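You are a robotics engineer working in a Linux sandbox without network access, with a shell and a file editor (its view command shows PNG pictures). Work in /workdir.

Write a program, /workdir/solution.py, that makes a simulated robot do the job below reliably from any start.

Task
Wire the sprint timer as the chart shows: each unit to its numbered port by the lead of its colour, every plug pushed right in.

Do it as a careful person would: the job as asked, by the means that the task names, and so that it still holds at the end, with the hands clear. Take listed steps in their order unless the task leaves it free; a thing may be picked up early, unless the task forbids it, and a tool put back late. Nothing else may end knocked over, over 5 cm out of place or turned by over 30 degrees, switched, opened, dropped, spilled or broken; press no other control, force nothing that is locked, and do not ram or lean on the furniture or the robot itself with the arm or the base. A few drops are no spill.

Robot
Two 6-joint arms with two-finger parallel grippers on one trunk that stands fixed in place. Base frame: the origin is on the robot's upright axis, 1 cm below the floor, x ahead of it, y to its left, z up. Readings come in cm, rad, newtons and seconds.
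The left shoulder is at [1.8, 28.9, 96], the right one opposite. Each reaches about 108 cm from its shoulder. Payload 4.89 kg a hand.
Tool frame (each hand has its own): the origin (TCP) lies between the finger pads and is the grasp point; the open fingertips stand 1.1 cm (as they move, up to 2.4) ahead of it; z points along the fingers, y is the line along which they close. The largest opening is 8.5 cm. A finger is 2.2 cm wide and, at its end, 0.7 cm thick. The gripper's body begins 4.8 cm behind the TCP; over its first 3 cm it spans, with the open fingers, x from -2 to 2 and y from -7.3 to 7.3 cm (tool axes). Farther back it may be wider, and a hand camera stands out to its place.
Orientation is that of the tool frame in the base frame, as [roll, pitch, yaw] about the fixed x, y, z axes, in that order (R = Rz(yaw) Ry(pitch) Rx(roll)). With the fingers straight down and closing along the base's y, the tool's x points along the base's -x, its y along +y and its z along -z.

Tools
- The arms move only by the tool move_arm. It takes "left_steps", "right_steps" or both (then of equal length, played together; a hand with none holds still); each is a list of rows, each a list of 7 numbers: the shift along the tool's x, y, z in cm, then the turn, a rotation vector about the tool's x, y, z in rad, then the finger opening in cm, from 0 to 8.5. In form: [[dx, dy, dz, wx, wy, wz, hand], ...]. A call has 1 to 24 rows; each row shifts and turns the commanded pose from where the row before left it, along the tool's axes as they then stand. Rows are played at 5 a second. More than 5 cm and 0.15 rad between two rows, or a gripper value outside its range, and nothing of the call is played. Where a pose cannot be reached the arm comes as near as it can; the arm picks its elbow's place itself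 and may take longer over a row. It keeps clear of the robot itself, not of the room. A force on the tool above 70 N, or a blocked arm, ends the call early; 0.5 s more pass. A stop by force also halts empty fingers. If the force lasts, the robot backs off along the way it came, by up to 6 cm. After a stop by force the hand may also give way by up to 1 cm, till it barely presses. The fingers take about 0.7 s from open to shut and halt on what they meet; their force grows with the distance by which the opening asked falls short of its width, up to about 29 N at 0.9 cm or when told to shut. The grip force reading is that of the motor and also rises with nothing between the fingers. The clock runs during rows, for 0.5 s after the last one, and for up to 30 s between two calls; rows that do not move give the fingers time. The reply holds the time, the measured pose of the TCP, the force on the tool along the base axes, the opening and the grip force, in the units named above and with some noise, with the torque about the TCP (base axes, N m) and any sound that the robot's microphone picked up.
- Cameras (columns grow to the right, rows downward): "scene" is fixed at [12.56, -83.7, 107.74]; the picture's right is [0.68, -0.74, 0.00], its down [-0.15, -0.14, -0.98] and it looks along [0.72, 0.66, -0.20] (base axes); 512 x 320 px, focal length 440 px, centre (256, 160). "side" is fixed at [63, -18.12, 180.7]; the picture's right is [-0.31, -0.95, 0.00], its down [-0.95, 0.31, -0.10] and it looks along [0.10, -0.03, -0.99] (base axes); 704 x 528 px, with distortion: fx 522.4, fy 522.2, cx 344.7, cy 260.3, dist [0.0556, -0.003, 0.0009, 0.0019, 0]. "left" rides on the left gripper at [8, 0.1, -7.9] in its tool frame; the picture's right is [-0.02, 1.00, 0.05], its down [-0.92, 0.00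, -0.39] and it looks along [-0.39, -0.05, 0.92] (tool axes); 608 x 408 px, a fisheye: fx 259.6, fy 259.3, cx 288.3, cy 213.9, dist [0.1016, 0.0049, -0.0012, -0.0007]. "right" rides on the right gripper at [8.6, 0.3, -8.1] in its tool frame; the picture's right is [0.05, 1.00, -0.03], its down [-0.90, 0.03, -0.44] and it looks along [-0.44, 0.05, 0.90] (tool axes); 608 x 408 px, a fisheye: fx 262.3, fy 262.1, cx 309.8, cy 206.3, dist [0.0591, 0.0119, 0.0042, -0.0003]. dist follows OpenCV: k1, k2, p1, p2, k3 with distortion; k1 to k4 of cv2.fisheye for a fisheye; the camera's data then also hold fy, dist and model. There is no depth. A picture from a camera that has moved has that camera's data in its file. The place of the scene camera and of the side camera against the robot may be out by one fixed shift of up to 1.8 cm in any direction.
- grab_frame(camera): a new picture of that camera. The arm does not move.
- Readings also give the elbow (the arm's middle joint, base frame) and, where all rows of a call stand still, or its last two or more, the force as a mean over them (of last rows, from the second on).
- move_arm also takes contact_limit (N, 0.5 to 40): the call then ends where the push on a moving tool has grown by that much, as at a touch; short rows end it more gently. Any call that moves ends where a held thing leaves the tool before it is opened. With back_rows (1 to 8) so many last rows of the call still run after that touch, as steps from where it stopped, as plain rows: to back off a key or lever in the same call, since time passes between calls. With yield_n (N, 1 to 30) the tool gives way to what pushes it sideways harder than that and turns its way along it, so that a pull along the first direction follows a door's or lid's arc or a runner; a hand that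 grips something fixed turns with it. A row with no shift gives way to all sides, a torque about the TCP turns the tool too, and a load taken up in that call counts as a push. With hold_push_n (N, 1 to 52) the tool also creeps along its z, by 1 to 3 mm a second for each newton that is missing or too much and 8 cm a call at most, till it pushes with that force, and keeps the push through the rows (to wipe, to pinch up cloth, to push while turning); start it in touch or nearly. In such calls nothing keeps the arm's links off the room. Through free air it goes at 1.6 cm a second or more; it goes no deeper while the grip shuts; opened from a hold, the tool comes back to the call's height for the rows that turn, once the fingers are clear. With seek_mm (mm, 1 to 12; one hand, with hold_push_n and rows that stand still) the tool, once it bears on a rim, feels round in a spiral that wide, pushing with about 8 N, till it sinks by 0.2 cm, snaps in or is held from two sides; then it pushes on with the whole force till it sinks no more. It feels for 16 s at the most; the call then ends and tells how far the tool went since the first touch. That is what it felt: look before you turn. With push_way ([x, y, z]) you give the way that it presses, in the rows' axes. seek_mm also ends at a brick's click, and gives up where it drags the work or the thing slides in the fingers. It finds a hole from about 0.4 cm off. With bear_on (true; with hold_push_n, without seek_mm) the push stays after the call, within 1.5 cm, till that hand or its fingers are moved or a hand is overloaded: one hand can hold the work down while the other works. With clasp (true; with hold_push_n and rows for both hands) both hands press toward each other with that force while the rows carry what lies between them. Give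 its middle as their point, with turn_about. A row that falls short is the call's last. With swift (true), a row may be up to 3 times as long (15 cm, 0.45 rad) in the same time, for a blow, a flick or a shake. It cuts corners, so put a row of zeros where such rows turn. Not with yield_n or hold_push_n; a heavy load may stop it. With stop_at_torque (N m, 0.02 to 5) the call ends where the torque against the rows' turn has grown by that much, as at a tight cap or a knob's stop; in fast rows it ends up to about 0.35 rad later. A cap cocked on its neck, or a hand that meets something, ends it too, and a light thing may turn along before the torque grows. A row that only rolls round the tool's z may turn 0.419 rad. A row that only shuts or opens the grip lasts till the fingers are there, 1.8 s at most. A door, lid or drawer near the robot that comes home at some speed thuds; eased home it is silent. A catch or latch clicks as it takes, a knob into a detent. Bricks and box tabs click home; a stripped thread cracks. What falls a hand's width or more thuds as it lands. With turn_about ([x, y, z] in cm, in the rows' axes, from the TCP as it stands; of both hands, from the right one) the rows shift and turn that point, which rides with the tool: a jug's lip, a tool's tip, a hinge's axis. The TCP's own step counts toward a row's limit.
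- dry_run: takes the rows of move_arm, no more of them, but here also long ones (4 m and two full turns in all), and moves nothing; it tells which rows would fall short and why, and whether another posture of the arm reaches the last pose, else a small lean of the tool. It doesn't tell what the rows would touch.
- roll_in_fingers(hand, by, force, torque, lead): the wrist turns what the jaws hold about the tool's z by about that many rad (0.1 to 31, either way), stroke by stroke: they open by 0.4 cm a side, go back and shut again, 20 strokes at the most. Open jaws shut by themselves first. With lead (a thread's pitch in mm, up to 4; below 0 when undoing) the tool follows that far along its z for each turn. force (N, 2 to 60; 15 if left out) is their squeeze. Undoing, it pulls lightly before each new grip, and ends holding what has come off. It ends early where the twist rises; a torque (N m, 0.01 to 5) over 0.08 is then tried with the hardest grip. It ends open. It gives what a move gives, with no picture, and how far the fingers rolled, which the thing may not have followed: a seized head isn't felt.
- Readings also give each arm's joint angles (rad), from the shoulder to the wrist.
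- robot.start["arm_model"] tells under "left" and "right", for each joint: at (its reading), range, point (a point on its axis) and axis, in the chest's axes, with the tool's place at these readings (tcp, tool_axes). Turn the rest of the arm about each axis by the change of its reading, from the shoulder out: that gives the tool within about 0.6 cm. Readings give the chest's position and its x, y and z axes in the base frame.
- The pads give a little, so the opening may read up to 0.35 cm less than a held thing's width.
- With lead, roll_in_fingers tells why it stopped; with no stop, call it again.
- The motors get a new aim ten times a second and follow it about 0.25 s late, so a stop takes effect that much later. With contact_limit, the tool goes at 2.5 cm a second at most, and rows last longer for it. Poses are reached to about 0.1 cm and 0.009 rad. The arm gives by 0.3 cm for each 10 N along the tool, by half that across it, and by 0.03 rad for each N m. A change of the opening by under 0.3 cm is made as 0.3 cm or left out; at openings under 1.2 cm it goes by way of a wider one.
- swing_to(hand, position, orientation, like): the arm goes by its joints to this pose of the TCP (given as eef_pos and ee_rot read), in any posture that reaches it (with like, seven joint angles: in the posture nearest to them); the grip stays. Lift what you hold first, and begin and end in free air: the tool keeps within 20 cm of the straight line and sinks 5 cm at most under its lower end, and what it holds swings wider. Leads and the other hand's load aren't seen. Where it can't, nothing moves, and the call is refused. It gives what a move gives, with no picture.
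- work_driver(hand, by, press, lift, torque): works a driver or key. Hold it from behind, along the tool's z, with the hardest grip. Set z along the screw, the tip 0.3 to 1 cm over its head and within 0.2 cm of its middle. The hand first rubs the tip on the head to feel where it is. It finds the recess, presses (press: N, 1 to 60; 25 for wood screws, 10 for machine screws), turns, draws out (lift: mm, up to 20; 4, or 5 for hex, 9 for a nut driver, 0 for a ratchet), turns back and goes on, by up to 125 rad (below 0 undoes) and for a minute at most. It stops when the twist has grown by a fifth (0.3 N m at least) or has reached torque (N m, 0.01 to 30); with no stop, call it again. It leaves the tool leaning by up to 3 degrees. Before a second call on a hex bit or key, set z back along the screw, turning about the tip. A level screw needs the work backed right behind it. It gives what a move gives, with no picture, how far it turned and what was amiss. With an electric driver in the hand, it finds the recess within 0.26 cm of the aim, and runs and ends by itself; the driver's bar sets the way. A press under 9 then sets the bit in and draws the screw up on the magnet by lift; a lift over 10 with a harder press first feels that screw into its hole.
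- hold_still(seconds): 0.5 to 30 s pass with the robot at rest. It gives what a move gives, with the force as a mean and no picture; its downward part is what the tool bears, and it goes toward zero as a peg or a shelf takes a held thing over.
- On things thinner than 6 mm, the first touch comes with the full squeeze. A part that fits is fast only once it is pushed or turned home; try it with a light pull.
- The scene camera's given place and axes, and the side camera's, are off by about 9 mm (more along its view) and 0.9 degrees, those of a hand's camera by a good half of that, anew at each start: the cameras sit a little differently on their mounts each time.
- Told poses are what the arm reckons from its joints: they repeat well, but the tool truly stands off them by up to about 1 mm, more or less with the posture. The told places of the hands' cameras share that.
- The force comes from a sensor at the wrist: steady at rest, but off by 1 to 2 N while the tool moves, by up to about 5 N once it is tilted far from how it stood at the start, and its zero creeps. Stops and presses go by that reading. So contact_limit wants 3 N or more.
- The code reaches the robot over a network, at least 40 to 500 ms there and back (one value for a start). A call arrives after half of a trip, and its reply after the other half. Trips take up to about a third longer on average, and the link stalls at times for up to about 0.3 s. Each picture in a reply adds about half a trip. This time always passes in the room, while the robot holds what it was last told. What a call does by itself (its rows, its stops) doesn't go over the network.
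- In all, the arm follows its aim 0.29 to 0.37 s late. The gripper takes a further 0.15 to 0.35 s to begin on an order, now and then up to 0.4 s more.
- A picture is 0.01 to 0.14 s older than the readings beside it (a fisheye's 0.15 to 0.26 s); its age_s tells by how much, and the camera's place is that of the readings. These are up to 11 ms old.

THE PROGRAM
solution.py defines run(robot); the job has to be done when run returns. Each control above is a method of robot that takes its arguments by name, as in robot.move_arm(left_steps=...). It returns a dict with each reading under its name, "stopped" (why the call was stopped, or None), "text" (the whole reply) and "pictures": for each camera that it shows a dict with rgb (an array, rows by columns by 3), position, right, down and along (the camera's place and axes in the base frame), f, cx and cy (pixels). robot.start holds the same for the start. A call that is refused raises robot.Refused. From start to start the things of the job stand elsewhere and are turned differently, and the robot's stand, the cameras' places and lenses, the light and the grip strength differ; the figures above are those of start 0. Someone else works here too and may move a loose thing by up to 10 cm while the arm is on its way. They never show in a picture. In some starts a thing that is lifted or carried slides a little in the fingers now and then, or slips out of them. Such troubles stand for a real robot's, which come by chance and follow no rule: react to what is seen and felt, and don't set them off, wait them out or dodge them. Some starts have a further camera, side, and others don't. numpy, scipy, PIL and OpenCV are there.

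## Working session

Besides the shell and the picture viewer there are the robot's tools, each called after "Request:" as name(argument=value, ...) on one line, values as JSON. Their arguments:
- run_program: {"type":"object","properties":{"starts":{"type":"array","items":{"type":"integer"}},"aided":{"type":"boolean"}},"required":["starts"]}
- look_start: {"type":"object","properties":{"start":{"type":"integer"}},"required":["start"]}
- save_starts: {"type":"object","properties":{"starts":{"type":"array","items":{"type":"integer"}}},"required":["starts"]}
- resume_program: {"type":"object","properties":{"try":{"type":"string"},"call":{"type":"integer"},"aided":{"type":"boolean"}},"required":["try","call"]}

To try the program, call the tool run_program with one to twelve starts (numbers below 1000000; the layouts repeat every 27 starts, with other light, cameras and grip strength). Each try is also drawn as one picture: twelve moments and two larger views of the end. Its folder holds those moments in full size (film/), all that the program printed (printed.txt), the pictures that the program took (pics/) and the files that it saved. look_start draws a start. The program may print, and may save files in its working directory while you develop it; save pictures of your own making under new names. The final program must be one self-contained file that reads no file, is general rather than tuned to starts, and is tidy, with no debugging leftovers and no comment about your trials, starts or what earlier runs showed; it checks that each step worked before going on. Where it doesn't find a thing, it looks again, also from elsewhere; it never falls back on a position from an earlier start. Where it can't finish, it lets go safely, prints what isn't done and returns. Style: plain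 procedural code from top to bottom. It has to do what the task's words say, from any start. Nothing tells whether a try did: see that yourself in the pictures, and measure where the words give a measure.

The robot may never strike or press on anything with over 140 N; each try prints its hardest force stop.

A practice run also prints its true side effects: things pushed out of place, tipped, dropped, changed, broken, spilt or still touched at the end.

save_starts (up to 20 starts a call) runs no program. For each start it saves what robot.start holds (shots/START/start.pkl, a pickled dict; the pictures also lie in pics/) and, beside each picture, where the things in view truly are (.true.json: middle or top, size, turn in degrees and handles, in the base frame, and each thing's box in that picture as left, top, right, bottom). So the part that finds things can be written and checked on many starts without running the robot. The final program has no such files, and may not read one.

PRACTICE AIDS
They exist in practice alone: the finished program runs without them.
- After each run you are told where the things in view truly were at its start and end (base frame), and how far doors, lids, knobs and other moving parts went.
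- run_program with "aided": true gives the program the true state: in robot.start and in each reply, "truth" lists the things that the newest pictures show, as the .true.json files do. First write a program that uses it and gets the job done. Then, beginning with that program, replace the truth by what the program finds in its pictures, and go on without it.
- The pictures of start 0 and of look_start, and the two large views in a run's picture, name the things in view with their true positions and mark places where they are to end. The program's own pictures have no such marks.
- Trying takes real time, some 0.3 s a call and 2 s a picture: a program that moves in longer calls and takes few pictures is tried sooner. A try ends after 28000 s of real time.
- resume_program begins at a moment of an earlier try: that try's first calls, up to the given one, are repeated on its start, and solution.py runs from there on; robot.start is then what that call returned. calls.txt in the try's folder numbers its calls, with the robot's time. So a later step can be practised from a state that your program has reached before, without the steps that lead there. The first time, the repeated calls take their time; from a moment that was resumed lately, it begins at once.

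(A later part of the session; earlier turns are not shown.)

```bash
cd /workdir; python3 dev/mont.py /tmp/a.png 4 1 shots/{12,13,14,15,16,17,18,19,20,21,22,23,24,25,26,27,28,1000,54321}/pics/000_scene.png
cat > dev/stat.py <<'E'
import json,glob,pickle,os,numpy as np
for s in sorted(map(int,os.listdir('shots'))):
    st=pickle.load(open(f'shots/{s}/start.pkl','rb'))
    T={}
    for f in glob.glob(f'shots/{s}/pics/*.true.json'):
        for t in json.load(open(f))['things']:
            T[(t['name'],tuple(t.get('centre',t.get('top',[]))))]=t
    print(s,list(st['pictures']),st['left_eef_pos'],st['right_eef_pos'],st['chest position'], st['arm_model']['left']['point'][0],[ (st['pictures'][h]['rgb'].shape,st['pictures'][h]['f'],st['pictures'][h].get('model')) for h in ('left','right')])
    print('   ',' '.join(f"{k[0][0]}({k[1][0]:.0f},{k[1][1]:.0f},{k[1][2]:.1f};{t['yaw']:.0f})" for k,t in sorted(T.items()) if 'plug' in k[0]), [k for k in T if 'plug' not in k[0] and 'lead' not in k[0]])
E
mv dev/stat.py dev/stats_.py; python3 dev/stats_.py
```

```text
0 ['scene', 'right', 'left', 'side'] [54.71, 12.37, 111.94] [48.87, -44.73, 109.78] [-0.0, 0.0, 96.02] [6.0, 42.0, 0.0] [((408, 608, 3), 259.6, 'fisheye'), ((408, 608, 3), 262.3, 'fisheye')]
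    b(86,-11,75.6;-174) b(89,-10,75.6;-176) g(62,-28,75.6;-7) g(66,-28,75.6;-7) r(75,-11,75.6;161) r(78,-11,75.6;162) w(78,-34,75.7;10) w(82,-34,75.6;11) y(65,-9,75.6;161) y(69,-10,75.6;161) []
1 ['scene', 'right', 'left', 'side'] [59.54, 7.36, 105.61] [43.61, -43.64, 108.42] [-0.01, 0.0, 95.99] [6.0, 42.0, 0.0] [((408, 608, 3), 265.4, 'fisheye'), ((408, 608, 3), 281.1, 'fisheye')]
    b(70,-11,74.1;167) b(74,-12,74.1;167) g(43,-35,74.1;-27) g(46,-37,74.1;-27) r(58,-14,74.1;166) r(62,-15,74.1;166) w(64,-31,74.1;-36) w(67,-34,74.1;-36) y(47,-23,74.1;142) y(50,-26,74.1;142) []
2 ['scene', 'right', 'left', 'side'] [51.21, 22.79, 102.24] [64.89, -23.36, 102.61] [-0.01, -0.0, 96.0] [6.0, 42.0, 0.0] [((408, 608, 3), 282.0, 'fisheye'), ((408, 608, 3), 268.2, 'fisheye')]
    b(70,12,74.5;-150) b(74,12,74.5;-148) g(51,-14,74.5;0) g(55,-14,74.5;0) r(61,2,74.5;-172) r(65,3,74.5;-173) w(70,-6,74.5;-4) w(74,-6,74.5;-4) y(54,16,74.5;175) y(58,16,74.5;175) []
3 ['scene', 'right', 'left', 'side'] [52.48, 19.61, 101.58] [69.55, -25.32, 103.28] [0.01, -0.01, 96.02] [6.0, 42.0, 0.0] [((408, 608, 3), 256.6, 'fisheye'), ((408, 608, 3), 272.1, 'fisheye')]
    b(76,7,74.6;164) b(80,6,74.6;164) g(55,-10,74.6;-10) g(59,-10,74.6;-10) r(66,10,74.6;-172) r(70,10,74.6;-172) w(74,-9,74.6;13) w(78,-8,74.6;13) y(64,0,74.6;151) y(67,-2,74.6;151) []
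4 ['scene', 'right', 'left', 'side'] [56.91, 51.13, 101.58] [55.77, -5.81, 101.96] [0.01, -0.02, 96.01] [6.0, 42.0, 0.0] [((408, 608, 3), 275.6, 'fisheye'), ((408, 608, 3), 267.8, 'fisheye')]
    b(67,29,75.0;-146) b(70,32,75.0;-142) g(51,7,75.0;-14) g(55,6,75.0;-12) r(56,29,75.0;-166) r(60,30,75.0;-162) w(71,10,75.0;16) w(75,11,75.0;16) y(48,30,75.0;173) y(52,29,75.0;174) []
5 ['scene', 'right', 'left', 'side'] [62.06, 37.37, 104.43] [53.94, -15.31, 107.83] [0.01, 0.01, 95.99] [6.0, 42.0, 0.0] [((408, 608, 3), 286.1, 'fisheye'), ((408, 608, 3), 272.7, 'fisheye')]
    b(75,20,73.9;-167) b(78,21,73.9;-167) g(59,-2,73.9;16) g(63,-1,73.9;16) r(64,20,73.9;-173) r(68,20,73.9;-173) w(78,-10,73.9;31) w(81,-8,73.9;31) y(55,16,73.9;179) y(59,16,73.9;179) []
6 ['scene', 'right', 'left', 'side'] [54.88, 48.05, 103.85] [47.24, 3.46, 108.69] [-0.01, -0.01, 96.01] [6.0, 42.0, 0.0] [((408, 608, 3), 245.5, 'fisheye'), ((408, 608, 3), 271.9, 'fisheye')]
    b(68,35,74.5;-165) b(72,36,74.5;-165) g(57,11,74.5;5) g(60,10,74.5;1) r(59,35,74.5;-168) r(63,36,74.5;-168) w(73,23,74.5;32) w(76,25,74.5;32) y(50,31,74.5;-169) y(53,32,74.5;-169) []
7 ['scene', 'right', 'left', 'side'] [55.05, 10.59, 112.68] [56.82, -32.74, 106.27] [-0.0, 0.0, 96.0] [6.0, 42.0, 0.0] [((408, 608, 3), 271.7, 'fisheye'), ((408, 608, 3), 287.9, 'fisheye')]
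    b(72,2,75.2;160) b(74,1,75.2;175) g(50,-25,75.2;-17) g(54,-26,75.2;-17) r(62,1,75.2;171) r(66,0,75.2;171) w(67,-29,75.2;15) w(71,-28,75.2;15) y(53,-7,75.2;147) y(56,-10,75.2;146) []
8 ['scene', 'right', 'left', 'side'] [60.41, 16.96, 109.07] [55.77, -32.33, 108.6] [0.0, -0.01, 96.01] [6.0, 42.0, 0.0] [((408, 608, 3), 277.5, 'fisheye'), ((408, 608, 3), 250.9, 'fisheye')]
    b(70,-13,73.8;134) b(73,-16,73.8;134) g(54,-19,73.8;-17) g(57,-20,73.8;-17) r(64,1,73.8;176) r(68,0,73.8;176) w(68,-30,73.8;-11) w(72,-30,73.8;-11) y(56,-0,73.8;169) y(59,-1,73.8;169) []
9 ['scene', 'right', 'left', 'side'] [53.56, 16.61, 108.34] [64.3, -38.62, 108.57] [-0.01, 0.02, 95.99] [6.0, 42.0, 0.0] [((408, 608, 3), 253.5, 'fisheye'), ((408, 608, 3), 258.8, 'fisheye')]
    b(61,-2,75.1;160) b(65,-4,75.1;160) g(50,-20,75.1;145) g(52,-23,75.1;140) r(61,11,75.1;-178) r(65,9,75.1;174) w(70,-10,75.1;-7) w(74,-11,75.1;-7) y(51,4,75.1;158) y(54,2,75.1;154) []
10 ['scene', 'right', 'left', 'side'] [51.06, 55.14, 104.52] [47.23, 4.0, 108.18] [0.02, 0.0, 96.0] [6.0, 42.0, 0.0] [((408, 608, 3), 283.8, 'fisheye'), ((408, 608, 3), 249.4, 'fisheye')]
    b(64,28,75.2;-172) b(68,28,75.2;-172) g(51,14,75.2;20) g(55,15,75.2;20) r(56,28,75.2;-168) r(60,29,75.2;-168) w(68,14,75.2;29) w(72,16,75.2;29) y(46,38,75.2;-170) y(50,39,75.2;-170) []
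11 ['scene', 'right', 'left', 'side'] [51.54, 30.1, 108.29] [54.04, -15.01, 110.62] [0.01, -0.01, 95.99] [6.0, 42.0, 0.0] [((408, 608, 3), 279.2, 'fisheye'), ((408, 608, 3), 275.4, 'fisheye')]
    b(76,4,74.7;-170) b(80,5,74.7;-170) g(66,-13,74.7;6) g(70,-13,74.7;6) r(68,20,74.7;-166) r(71,21,74.7;-165) w(79,-13,74.7;5) w(83,-12,74.7;5) y(60,8,74.7;-176) y(64,5,74.7;173) []
12 ['scene', 'right', 'left', 'side'] [65.32, 25.87, 103.69] [54.17, -14.42, 111.7] [-0.01, -0.01, 96.02] [6.0, 42.0, 0.0] [((408, 608, 3), 258.6, 'fisheye'), ((408, 608, 3), 265.2, 'fisheye')]
    b(72,13,74.5;156) b(76,11,74.5;156) g(55,-8,74.5;-6) g(59,-9,74.6;-5) r(63,10,74.5;-178) r(67,10,74.5;-178) w(73,-0,74.5;3) w(77,0,74.5;3) y(55,11,74.5;-167) y(59,12,74.5;-167) []
13 ['scene', 'right', 'left', 'side'] [68.09, 25.84, 102.27] [65.37, -29.34, 109.89] [-0.0, 0.01, 95.99] [6.0, 42.0, 0.0] [((408, 608, 3), 294.3, 'fisheye'), ((408, 608, 3), 281.3, 'fisheye')]
    b(78,6,74.3;167) b(82,5,74.3;167) g(58,-14,74.3;3) g(62,-13,74.3;3) r(68,4,74.3;-176) r(72,4,74.3;-176) w(78,-6,74.3;-6) w(82,-7,74.3;-6) y(58,8,74.3;174) y(62,8,74.3;174) []
14 ['scene', 'right', 'left', 'side'] [64.64, 25.74, 102.8] [56.64, -18.53, 108.89] [0.01, -0.01, 96.01] [6.0, 42.0, 0.0] [((408, 608, 3), 259.3, 'fisheye'), ((408, 608, 3), 268.0, 'fisheye')]
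    b(78,10,74.8;174) b(82,10,74.8;174) g(58,-5,74.8;8) g(62,-6,74.8;5) r(67,7,74.8;161) r(70,6,74.8;172) w(75,-11,74.8;-24) w(78,-14,74.8;-31) y(58,12,74.8;148) y(62,10,74.8;148) []
15 ['scene', 'right', 'left', 'side'] [54.1, 14.61, 106.31] [55.9, -34.72, 110.13] [0.02, -0.0, 96.01] [6.0, 42.0, 0.0] [((408, 608, 3), 272.6, 'fisheye'), ((408, 608, 3), 285.4, 'fisheye')]
    b(81,-1,75.6;166) b(84,-2,75.6;166) g(62,-11,75.6;9) g(66,-10,75.6;9) r(70,-0,75.6;168) r(74,-1,75.6;168) w(81,-13,75.6;-12) w(85,-14,75.6;-12) y(61,5,75.6;164) y(65,4,75.6;164) []
16 ['scene', 'right', 'left', 'side'] [59.7, 51.44, 102.2] [47.21, -4.78, 110.56] [-0.01, -0.02, 96.0] [6.0, 42.0, 0.0] [((408, 608, 3), 276.4, 'fisheye'), ((408, 608, 3), 271.6, 'fisheye')]
    b(73,32,73.9;-173) b(77,32,73.9;-173) g(58,14,73.9;4) g(62,16,73.9;18) r(61,37,73.9;-179) r(67,37,73.9;-172) w(75,23,73.9;14) w(79,24,73.9;14) y(56,26,73.9;175) y(60,25,73.9;172) []
17 ['scene', 'right', 'left', 'side'] [55.7, 6.59, 102.15] [65.26, -41.38, 104.16] [-0.03, -0.0, 96.0] [6.0, 42.0, 0.0] [((408, 608, 3), 259.0, 'fisheye'), ((408, 608, 3), 269.6, 'fisheye')]
    b(69,-14,74.3;165) b(73,-15,74.3;165) g(50,-28,74.3;-14) g(53,-30,74.3;-14) r(63,-2,74.3;162) r(66,-4,74.3;162) w(65,-27,74.3;-30) w(69,-29,74.3;-30) y(52,-11,74.3;155) y(57,-11,74.3;159) []
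18 ['scene', 'right', 'left', 'side'] [47.46, 1.33, 110.16] [60.83, -42.84, 104.89] [0.01, -0.01, 95.99] [6.0, 42.0, 0.0] [((408, 608, 3), 282.1, 'fisheye'), ((408, 608, 3), 292.5, 'fisheye')]
    b(70,-20,74.0;140) b(72,-23,74.0;140) g(48,-29,74.0;-15) g(52,-30,74.0;-15) r(63,-5,74.0;155) r(66,-7,74.0;155) w(65,-40,74.0;-20) w(69,-41,74.0;-14) y(53,-16,74.0;24) y(57,-14,74.0;25) []
19 ['scene', 'right', 'left', 'side'] [53.04, 18.05, 112.72] [58.97, -23.73, 104.03] [0.02, 0.0, 96.0] [6.0, 42.0, 0.0] [((408, 608, 3), 253.7, 'fisheye'), ((408, 608, 3), 268.5, 'fisheye')]
    b(80,6,75.2;-179) b(84,6,75.2;-179) g(62,-7,75.2;-13) g(66,-8,75.2;-13) r(71,-1,75.2;178) r(75,-2,75.2;178) w(78,-20,75.2;-6) w(82,-21,75.2;-6) y(61,5,75.2;169) y(65,4,75.2;169) []
20 ['scene', 'right', 'left', 'side'] [55.87, 4.74, 106.51] [40.92, -45.73, 103.58] [0.01, -0.0, 96.0] [6.0, 42.0, 0.0] [((408, 608, 3), 266.2, 'fisheye'), ((408, 608, 3), 267.8, 'fisheye')]
    b(69,-29,73.9;177) b(73,-29,73.9;177) g(52,-26,73.9;-29) g(55,-28,73.9;-29) r(63,-19,73.9;174) r(67,-20,73.9;174) w(67,-40,73.9;21) w(71,-38,73.9;21) y(56,-11,73.9;175) y(60,-11,73.9;175) []
21 ['scene', 'right', 'left', 'side'] [62.77, 34.57, 109.7] [67.13, -27.95, 107.36] [0.01, 0.02, 96.01] [6.0, 42.0, 0.0] [((408, 608, 3), 274.8, 'fisheye'), ((408, 608, 3), 260.7, 'fisheye')]
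    b(73,17,75.6;173) b(76,16,75.6;173) g(59,-12,75.6;6) g(63,-12,75.6;6) r(65,10,75.6;-172) r(69,10,75.6;-172) w(77,-1,75.6;-4) w(81,-1,75.6;-4) y(57,2,75.6;163) y(61,1,75.6;163) []
22 ['scene', 'right', 'left', 'side'] [57.79, 24.54, 104.32] [51.43, -30.97, 102.09] [0.02, 0.01, 96.0] [6.0, 42.0, 0.0] [((408, 608, 3), 250.2, 'fisheye'), ((408, 608, 3), 272.4, 'fisheye')]
    b(78,8,74.3;171) b(82,7,74.3;171) g(56,-16,74.3;-17) g(60,-15,74.3;0) r(68,1,74.3;178) r(72,1,74.3;178) w(76,-16,74.3;-12) w(80,-16,74.3;-12) y(60,11,74.3;169) y(63,10,74.3;169) []
23 ['scene', 'right', 'left', 'side'] [65.39, 36.73, 110.58] [62.62, -14.53, 102.55] [-0.0, -0.01, 95.99] [6.0, 42.0, 0.0] [((408, 608, 3), 266.0, 'fisheye'), ((408, 608, 3), 277.6, 'fisheye')]
    b(70,16,74.0;178) b(74,16,74.0;178) g(56,-12,74.0;6) g(60,-12,74.0;6) r(60,20,74.0;-153) r(63,22,74.0;-148) w(73,-10,74.0;17) w(77,-9,74.0;17) y(54,2,74.0;-176) y(58,2,74.0;-176) []
24 ['scene', 'right', 'left', 'side'] [55.53, 7.68, 103.47] [52.07, -34.37, 105.07] [-0.01, 0.0, 96.0] [6.0, 42.0, 0.0] [((408, 608, 3), 280.0, 'fisheye'), ((408, 608, 3), 257.0, 'fisheye')]
    b(71,-4,74.7;161) b(75,-5,74.7;161) g(50,-12,74.7;-28) g(54,-14,74.7;-28) r(60,-8,74.7;169) r(64,-9,74.7;169) w(65,-28,74.7;14) w(69,-28,74.7;14) y(54,0,74.7;165) y(58,-0,74.7;165) []
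25 ['scene', 'right', 'left', 'side'] [54.5, 47.99, 101.97] [55.98, -2.33, 102.33] [0.01, -0.0, 96.0] [6.0, 42.0, 0.0] [((408, 608, 3), 253.8, 'fisheye'), ((408, 608, 3), 263.8, 'fisheye')]
    b(67,24,75.3;-160) b(71,25,75.3;-160) g(50,9,75.3;18) g(54,10,75.3;18) r(58,21,75.3;-157) r(61,23,75.3;-157) w(69,9,75.3;20) w(72,10,75.3;20) y(46,29,75.3;-156) y(50,31,75.3;-156) []
26 ['scene', 'right', 'left', 'side'] [51.77, 21.43, 111.1] [59.45, -37.25, 107.98] [0.01, 0.01, 96.0] [6.0, 42.0, 0.0] [((408, 608, 3), 247.2, 'fisheye'), ((408, 608, 3), 269.9, 'fisheye')]
    b(72,-2,74.4;173) b(76,-3,74.4;173) g(52,-20,74.4;3) g(56,-20,74.4;3) r(61,7,74.4;174) r(65,7,74.4;175) w(71,-14,74.4;5) w(75,-14,74.4;5) y(52,-8,74.4;171) y(56,-9,74.4;171) []
27 ['scene', 'right', 'left', 'side'] [55.66, 6.73, 103.44] [66.73, -44.17, 106.17] [0.01, -0.0, 96.01] [6.0, 42.0, 0.0] [((408, 608, 3), 262.2, 'fisheye'), ((408, 608, 3), 295.3, 'fisheye')]
    b(86,-11,75.3;-174) b(89,-10,75.3;-176) g(62,-28,75.3;-7) g(66,-28,75.3;-7) r(75,-11,75.3;161) r(78,-11,75.3;162) w(78,-34,75.3;10) w(82,-34,75.3;11) y(65,-9,75.3;161) y(69,-10,75.3;161) []
28 ['scene', 'right', 'left', 'side'] [56.0, -2.74, 109.05] [44.81, -45.94, 107.04] [-0.0, 0.01, 96.0] [6.0, 42.0, 0.0] [((408, 608, 3), 268.1, 'fisheye'), ((408, 608, 3), 268.4, 'fisheye')]
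    b(70,-11,74.6;167) b(74,-12,74.6;167) g(43,-35,74.6;-27) g(46,-37,74.6;-27) r(58,-14,74.6;166) r(62,-15,74.6;166) w(64,-31,74.6;-36) w(67,-34,74.6;-36) y(47,-23,74.6;142) y(50,-26,74.6;142) []
1000 ['scene', 'right', 'left', 'side'] [56.01, -0.8, 104.47] [57.34, -53.97, 101.36] [0.01, 0.01, 96.0] [6.0, 42.0, 0.0] [((408, 608, 3), 259.7, 'fisheye'), ((408, 608, 3), 267.2, 'fisheye')]
    b(70,-11,74.0;167) b(74,-12,74.0;167) g(43,-35,74.0;-27) g(46,-37,74.0;-27) r(58,-14,74.0;166) r(62,-15,74.0;166) w(64,-31,74.0;-36) w(67,-34,74.0;-36) y(47,-23,74.0;142) y(50,-26,74.0;142) []
54321 ['scene', 'right', 'left', 'side'] [55.22, 9.68, 109.42] [54.1, -43.2, 107.05] [0.01, -0.02, 95.98] [6.0, 42.0, 0.0] [((408, 608, 3), 275.6, 'fisheye'), ((408, 608, 3), 270.2, 'fisheye')]
    b(71,-4,74.6;161) b(75,-5,74.6;161) g(50,-12,74.5;-28) g(54,-14,74.5;-28) r(60,-8,74.6;169) r(64,-9,74.6;169) w(65,-28,74.6;14) w(69,-28,74.6;14) y(54,0,74.6;165) y(58,-0,74.6;165) []
```

View /tmp/a.png

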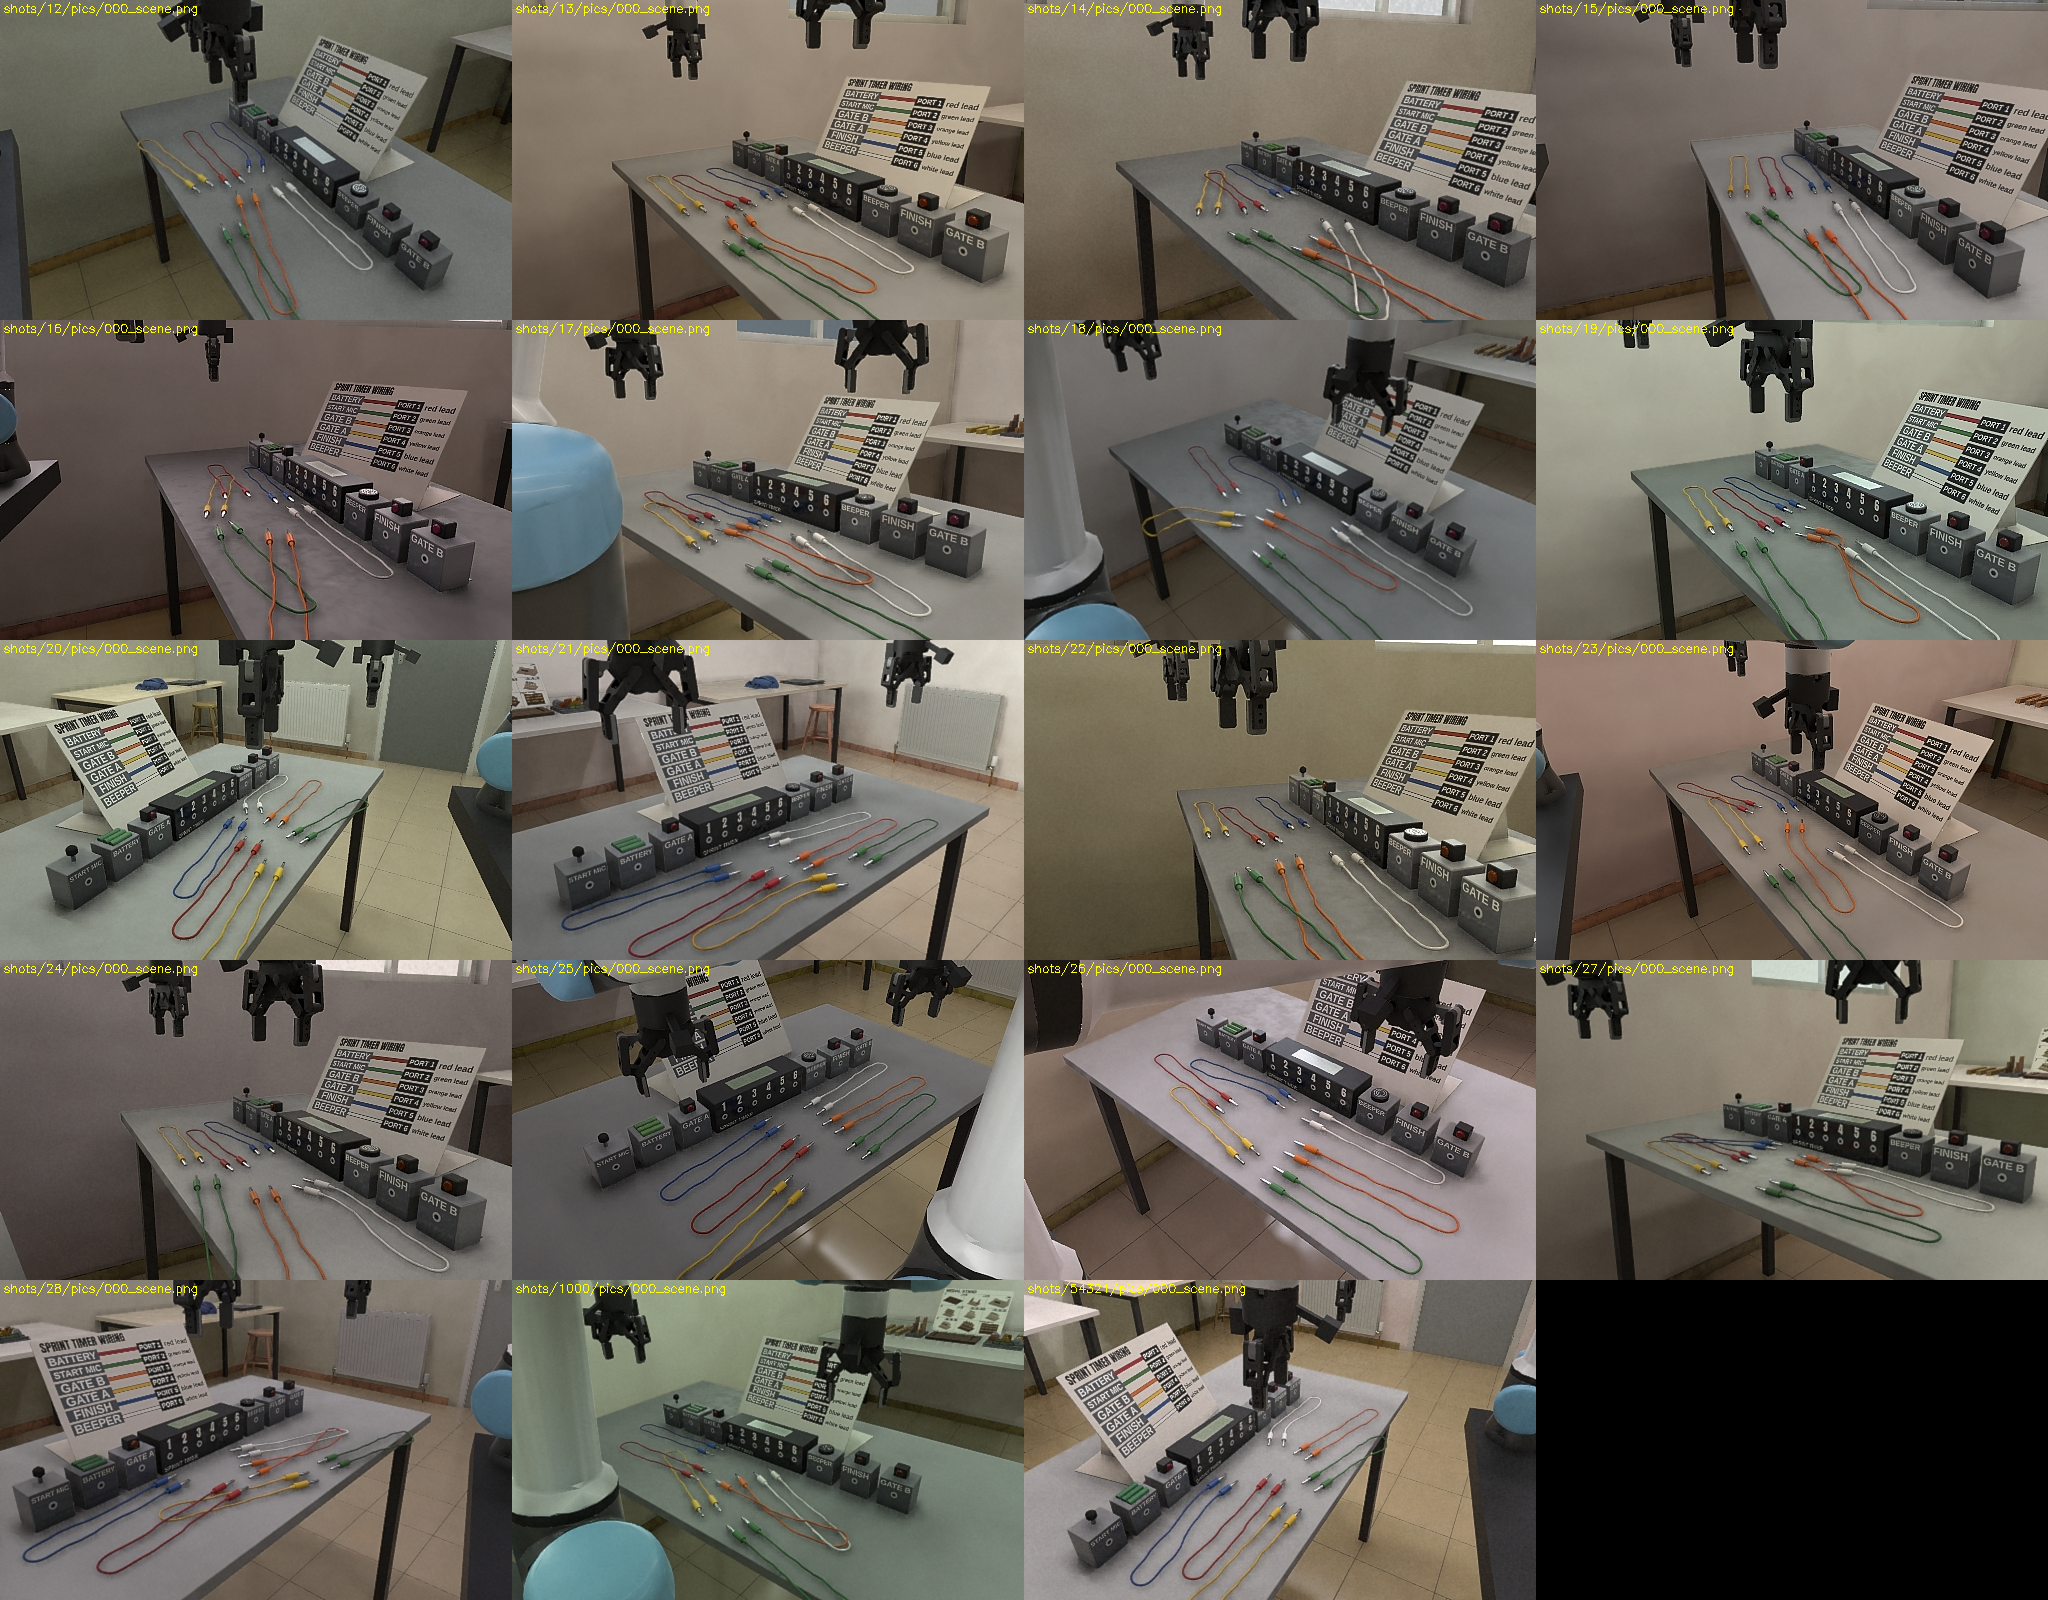

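```bash
cd /workdir; cat > dev/lib0.py <<'E'
import time, pickle
import numpy as np, cv2
from scipy.spatial.transform import Rotation as Rot

S = {}

def frame(R, p):
    T = np.eye(4); T[:3, :3] = R; T[:3, 3] = p
    return T

def pose(hand, r=None):
    r = r or S['last']
    return frame(Rot.from_euler('xyz', r[hand + '_ee_rot']).as_matrix(), r[hand + '_eef_pos'])

def tool(p, heading, tilt=0.0, roll=0.0):
    """heading: way that -x of the tool points; tilt: fingers lean forward."""
    R = Rot.from_euler('ZXY', [heading, roll, -tilt]).as_matrix() @ np.diag([-1.0, 1, -1])
    return frame(R, p)

def rows_between(A, B, opening, step=4.9, turn=0.145):
    w = Rot.from_matrix(A[:3, :3].T @ B[:3, :3]).as_rotvec()
    d = B[:3, 3] - A[:3, 3]
    n = int(max(1, np.ceil(np.linalg.norm(d) / step), np.ceil(np.linalg.norm(w) / turn)))
    rows = []
    for i in range(n):
        R = A[:3, :3] @ Rot.from_rotvec(w * i / n).as_matrix()
        rows.append([float(v) for v in (*(R.T @ d / n), *(w / n), opening)])
    return rows

def init(robot):
    S['robot'] = robot; S['last'] = robot.start; S['n'] = 0
    S['open'] = {h: min(8.5, robot.start[h + '_grip_width']) for h in ('left', 'right')}

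def brief(r, hand):
    return f"t={r['clock']} p={r[hand+'_eef_pos']} r={r[hand+'_ee_rot']} F={r[hand+'_ft_force']} M={r[hand+'_moment']} w={r[hand+'_grip_width']} g={r[hand+'_grip_force']} stop={r['stopped']}"

def extra(r):
    return [l for l in r['text'].split('\n') if not l.startswith(('left_', 'right_', 'chest', 'clock'))]

def play(hand, rows, **kw):
    for i in range(0, len(rows), 24):
        t = time.time()
        r = S['robot'].move_arm(**{hand + '_steps': rows[i:i + 24]}, **kw)
        S['last'] = r
        print(hand, len(rows[i:i+24]), kw, brief(r, hand), extra(r), list(r.get('pictures', {})), f'{time.time()-t:.1f}s')
        if r['stopped']: break
    return r

def move(hand, *goals, opening=None, step=4.9, **kw):
    if opening is not None: S['open'][hand] = opening
    rows = []; A = pose(hand)
    for B in goals:
        rows += rows_between(A, B, S['open'][hand], step); A = B
    return play(hand, rows, **kw)

def grip(hand, w):
    S['open'][hand] = w
    return play(hand, [[0, 0, 0, 0, 0, 0, w]])

def snap(cam, name=''):
    t = time.time()
    r = S['robot'].grab_frame(camera=cam)
    S['n'] += 1
    pickle.dump(dict(reply=r, last=S['last'] | {'pictures': {}}), open(f"s{S['n']:03d}_{cam}_{name}.pkl", 'wb'))
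    print('snap', S['n'], cam, name, f'{time.time()-t:.1f}s', [k for k in r][:6])
    return r
E
cat > dev/e1.py <<'E'
def run(robot):
    init(robot)
    d = np.radians
    print(robot.start.get('truth'))
    move('right', tool([50, -45, 110], 0))
    move('left', tool([62, 3, 112], 0, d(0))); r = snap('left', 'high'); print(r['text'])
    move('left', tool([62, 3, 112], 0, d(35))); snap('left', 'high35')
    move('left', tool([68, 3, 95], 0, d(60))); snap('left', 'front')
    move('left', tool([80, 3, 103], 0, d(60))); snap('left', 'chart')
    move('left', tool([76, 3, 86], 0, d(35))); snap('left', 'ports')
    move('left', tool([76, 28, 86], 0, d(35))); snap('left', 'units')
    snap('side'); 
    move('left', tool([58, 14, 86], d(-95), d(0))); snap('left', 'plug')
    move('left', tool([58, 16, 79], d(-95), d(10)), opening=3.5); snap('left', 'plug')
    move('right', tool([55, -10, 88], d(90), d(55))); snap('right', 'other')
    move('left', tool([58, 10, 88], d(0), d(0)), opening=1.4); snap('right', 'other'); snap('left')
E
cat dev/lib0.py dev/e1.py > solution.py
```

```text
(no output)
```

Request:
run_program(starts=[2], aided=true)

```text
start 2: the program ran to its end; ended at 29 s after 23 calls; force stops 0; side effects: none; picture: runs/003_start2/film.png
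truly, at the start (base frame, cm): green lead middle [53.0, -31.4, 74.1]; green plug middle [51.0, -14.0, 74.5], turned 0.0 degrees; green plug middle [55.0, -14.0, 74.5], turned 0.0 degrees; red lead middle [60.5, 19.6, 74.3]; red plug middle [60.9, 2.5, 74.5], turned -172.0 degrees; red plug middle [64.9, 3.1, 74.5], turned -173.0 degrees; yellow lead middle [57.9, 33.0, 74.3]; yellow plug middle [54.0, 16.0, 74.5], turned 175.0 degrees; yellow plug middle [57.6, 15.7, 74.5], turned 175.0 degrees; white lead middle [70.5, -22.9, 74.1]; white plug middle [69.7, -5.5, 74.5], turned -4.0 degrees; white plug middle [73.7, -5.8, 74.5], turned -4.0 degrees; blue lead middle [63.6, 26.9, 74.2]; blue plug middle [70.5, 11.6, 74.5], turned -150.0 degrees; blue plug middle [74.4, 12.5, 74.5], turned -148.0 degrees; orange lead middle [61.0, -25.4, 74.1]
truly, at the end (base frame, cm): green lead middle [53.0, -31.4, 74.1]; green plug middle [51.0, -14.0, 74.5], turned 0.0 degrees; green plug middle [55.0, -14.0, 74.5], turned 0.0 degrees; red lead middle [60.5, 19.6, 74.3]; red plug middle [60.9, 2.5, 74.5], turned -172.0 degrees; red plug middle [64.9, 3.1, 74.5], turned -173.0 degrees; yellow lead middle [57.9, 33.0, 74.3]; yellow plug middle [54.0, 16.0, 74.5], turned 175.0 degrees; yellow plug middle [57.6, 15.7, 74.5], turned 175.0 degrees; white lead middle [70.5, -22.9, 74.1]; white plug middle [69.7, -5.5, 74.5], turned -4.0 degrees; white plug middle [73.7, -5.8, 74.5], turned -4.0 degrees; blue lead middle [63.6, 26.9, 74.2]; blue plug middle [70.5, 11.6, 74.5], turned -150.0 degrees; blue plug middle [74.4, 12.5, 74.5], turned -148.0 degrees; orange lead middle [61.0, -25.4, 74.1]
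 turn about the tool's z of: [3.491, -2.618]"] [] 1.4s
snap 2 left high35 1.2s ['stopped', 'text', 'taken', 'truth', 'pictures']
left 4 {} t=8.5 p=[68.1, 3.04, 95.09] r=[-3.137, 1.046, -3.138] F=[-0.4, 2.0, 1.2] M=[-0.17, 0.19, -0.33] w=8.53 g=0.0 stop=None ["left joints allow a turn about the tool's z of: [3.316, -2.793]"] [] 1.3s
snap 3 left front 1.0s ['stopped', 'text', 'taken', 'truth', 'pictures']
left 3 {} t=10.3 p=[79.98, 2.97, 103.0] r=[-3.138, 1.051, -3.133] F=[-0.6, 1.2, 1.0] M=[-0.13, 0.16, -0.25] w=8.53 g=0.1 stop=None ["left joints allow a turn about the tool's z of: [3.142, -2.793]"] [] 1.2s
snap 4 left chart 0.9s ['stopped', 'text', 'taken', 'truth', 'pictures']
left 4 {} t=12.3 p=[75.97, 3.1, 86.0] r=[-3.141, 0.614, 3.14] F=[-0.5, 0.7, 0.6] M=[-0.09, 0.07, -0.08] w=8.53 g=0.1 stop=None ["left joints allow a turn about the tool's z of: [3.316, -2.618]"] [] 1.4s
snap 5 left ports 1.1s ['stopped', 'text', 'taken', 'truth', 'pictures']
left 6 {} t=14.7 p=[75.97, 27.95, 86.04] r=[-3.138, 0.614, 3.14] F=[0.3, 0.5, 0.3] M=[-0.08, 0.11, -0.08] w=8.53 g=0.1 stop=None ["left joints allow a turn about the tool's z of: [2.967, -2.967]"] [] 1.5s
snap 6 left units 0.9s ['stopped', 'text', 'taken', 'truth', 'pictures']
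snap 7 side  0.9s ['stopped', 'text', 'taken', 'truth', 'pictures']
left 12 {} t=18.6 p=[58.12, 13.99, 86.0] r=[-3.135, -0.005, 1.485] F=[0.5, 0.2, -0.6] M=[-0.02, 0.09, 0.0] w=8.53 g=0.0 stop=None ["left joints allow a turn about the tool's z of: [1.571, -4.363]"] [] 2.3s
snap 8 left plug 1.1s ['stopped', 'text', 'taken', 'truth', 'pictures']
left 2 {} t=20.9 p=[57.96, 15.98, 79.03] r=[-3.142, 0.175, 1.485] F=[-0.4, -0.5, -0.4] M=[0.06, -0.06, 0.02] w=3.52 g=0.0 stop=None ["left joints allow a turn about the tool's z of: [1.571, -4.538]"] [] 1.4s
snap 9 left plug 1.1s ['stopped', 'text', 'taken', 'truth', 'pictures']
right 13 {} t=24.8 p=[55.04, -10.04, 88.05] r=[3.138, 0.958, -1.573] F=[-0.6, -1.5, 0.2] M=[0.05, -0.09, -0.09] w=8.53 g=0.0 stop=None ["right joints allow a turn about the tool's z of: [4.538, -1.396]"] [] 2.7s
snap 10 right other 1.0s ['stopped', 'text', 'taken', 'truth', 'pictures']
left 12 {} t=28.4 p=[58.01, 10.0, 88.0] r=[-3.14, 0.0, -3.142] F=[0.6, 0.1, -0.5] M=[-0.03, 0.09, 0.0] w=1.44 g=0.0 stop=None ["left joints allow a turn about the tool's z of: [3.316, -2.618]"] [] 2.4s
snap 11 right other 0.8s ['stopped', 'text', 'taken', 'truth', 'pictures']
snap 12 left  0.9s ['stopped', 'text', 'taken', 'truth', 'pictures']
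```

```bash
cd /workdir; ls; ls -R tries 2>/dev/null | head -80
```

```text
dev
pics
runs
shots
solution.py
start0
```

```bash
cd /workdir; ls -R runs | head -90; cat runs/003_start2/calls.txt | cut -c1-200 | head; sed -n 2,12p runs/003_start2/printed.txt | cut -c1-400;  python3 dev/mont.py /tmp/a.png 3 1 runs/003_start2/pics/0*[1-9]_*.png runs/003_start2/pics/010*.png
```

```text
runs:
003_start2

runs/003_start2:
calls.txt
film
film.png
pics
printed.txt
s001_left_high.pkl
s002_left_high35.pkl
s003_left_front.pkl
s004_left_chart.pkl
s005_left_ports.pkl
s006_left_units.pkl
s007_side_.pkl
s008_left_plug.pkl
s009_left_plug.pkl
s010_right_other.pkl
s011_right_other.pkl
s012_left_.pkl
solution.py

runs/003_start2/film:
00_0s.png
01_0s.png
02_6s.png
03_6s.png
04_12s.png
05_12s.png
06_19s.png
07_19s.png
08_25s.png
09_25s.png
10_29s.png
11_29s.png

runs/003_start2/pics:
000_left.json
000_left.png
000_right.json
000_right.png
000_scene.json
000_scene.png
000_side.json
000_side.png
003_left.json
003_left.png
006_left.json
006_left.png
008_left.json
008_left.png
010_left.json
010_left.png
013_left.json
013_left.png
015_left.json
015_left.png
016_side.json
016_side.png
019_left.json
019_left.png
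021_left.json
021_left.png
024_right.json
024_right.png
026_right.json
026_right.png
027_left.json
027_left.png
1 2.0 s move_arm
2 4.2 s move_arm
3 4.4 s grab_frame
4 6.5 s move_arm
5 6.7 s grab_frame
6 8.5 s move_arm
7 8.7 s grab_frame
8 10.3 s move_arm
9 10.5 s grab_frame
10 12.3 s move_arm
right 6 {} t=2.0 p=[50.0, -44.97, 109.92] r=[3.138, 0.003, 3.14] F=[0.7, 0.2, 0.1] M=[-0.04, 0.1, -0.01] w=8.53 g=0.1 stop=None ["right joints allow a turn about the tool's z of: [3.316, -2.618]"] [] 1.5s
left 6 {} t=4.2 p=[61.98, 2.96, 111.9] r=[3.142, -0.002, 3.14] F=[-0.5, 0.0, -0.1] M=[-0.02, -0.07, 0.0] w=8.53 g=0.0 stop=None ["left joints allow a turn about the tool's z of: [3.316, -2.618]"] [] 1.6s
snap 1 left high 1.1s ['stopped', 'text', 'taken', 'truth', 'pictures']
taken
left 5 {} t=6.5 p=[62.02, 3.07, 112.06] r=[3.138, 0.609, 3.141] F=[-0.2, 0.7, 0.1] M=[-0.1, 0.04, -0.09] w=8.53 g=0.1 stop=None ["left joints allow a turn about the tool's z of: [3.491, -2.618]"] [] 1.4s
snap 2 left high35 1.2s ['stopped', 'text', 'taken', 'truth', 'pictures']
left 4 {} t=8.5 p=[68.1, 3.04, 95.09] r=[-3.137, 1.046, -3.138] F=[-0.4, 2.0, 1.2] M=[-0.17, 0.19, -0.33] w=8.53 g=0.0 stop=None ["left joints allow a turn about the tool's z of: [3.316, -2.793]"] [] 1.3s
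snap 3 left front 1.0s ['stopped', 'text', 'taken', 'truth', 'pictures']
left 3 {} t=10.3 p=[79.98, 2.97, 103.0] r=[-3.138, 1.051, -3.133] F=[-0.6, 1.2, 1.0] M=[-0.13, 0.16, -0.25] w=8.53 g=0.1 stop=None ["left joints allow a turn about the tool's z of: [3.142, -2.793]"] [] 1.2s
snap 4 left chart 0.9s ['stopped', 'text', 'taken', 'truth', 'pictures']
left 4 {} t=12.3 p=[75.97, 3.1, 86.0] r=[-3.141, 0.614, 3.14] F=[-0.5, 0.7, 0.6] M=[-0.09, 0.07, -0.08] w=8.53 g=0.1 stop=None ["left joints allow a turn about the tool's z of: [3.316, -2.618]"] [] 1.4s
```

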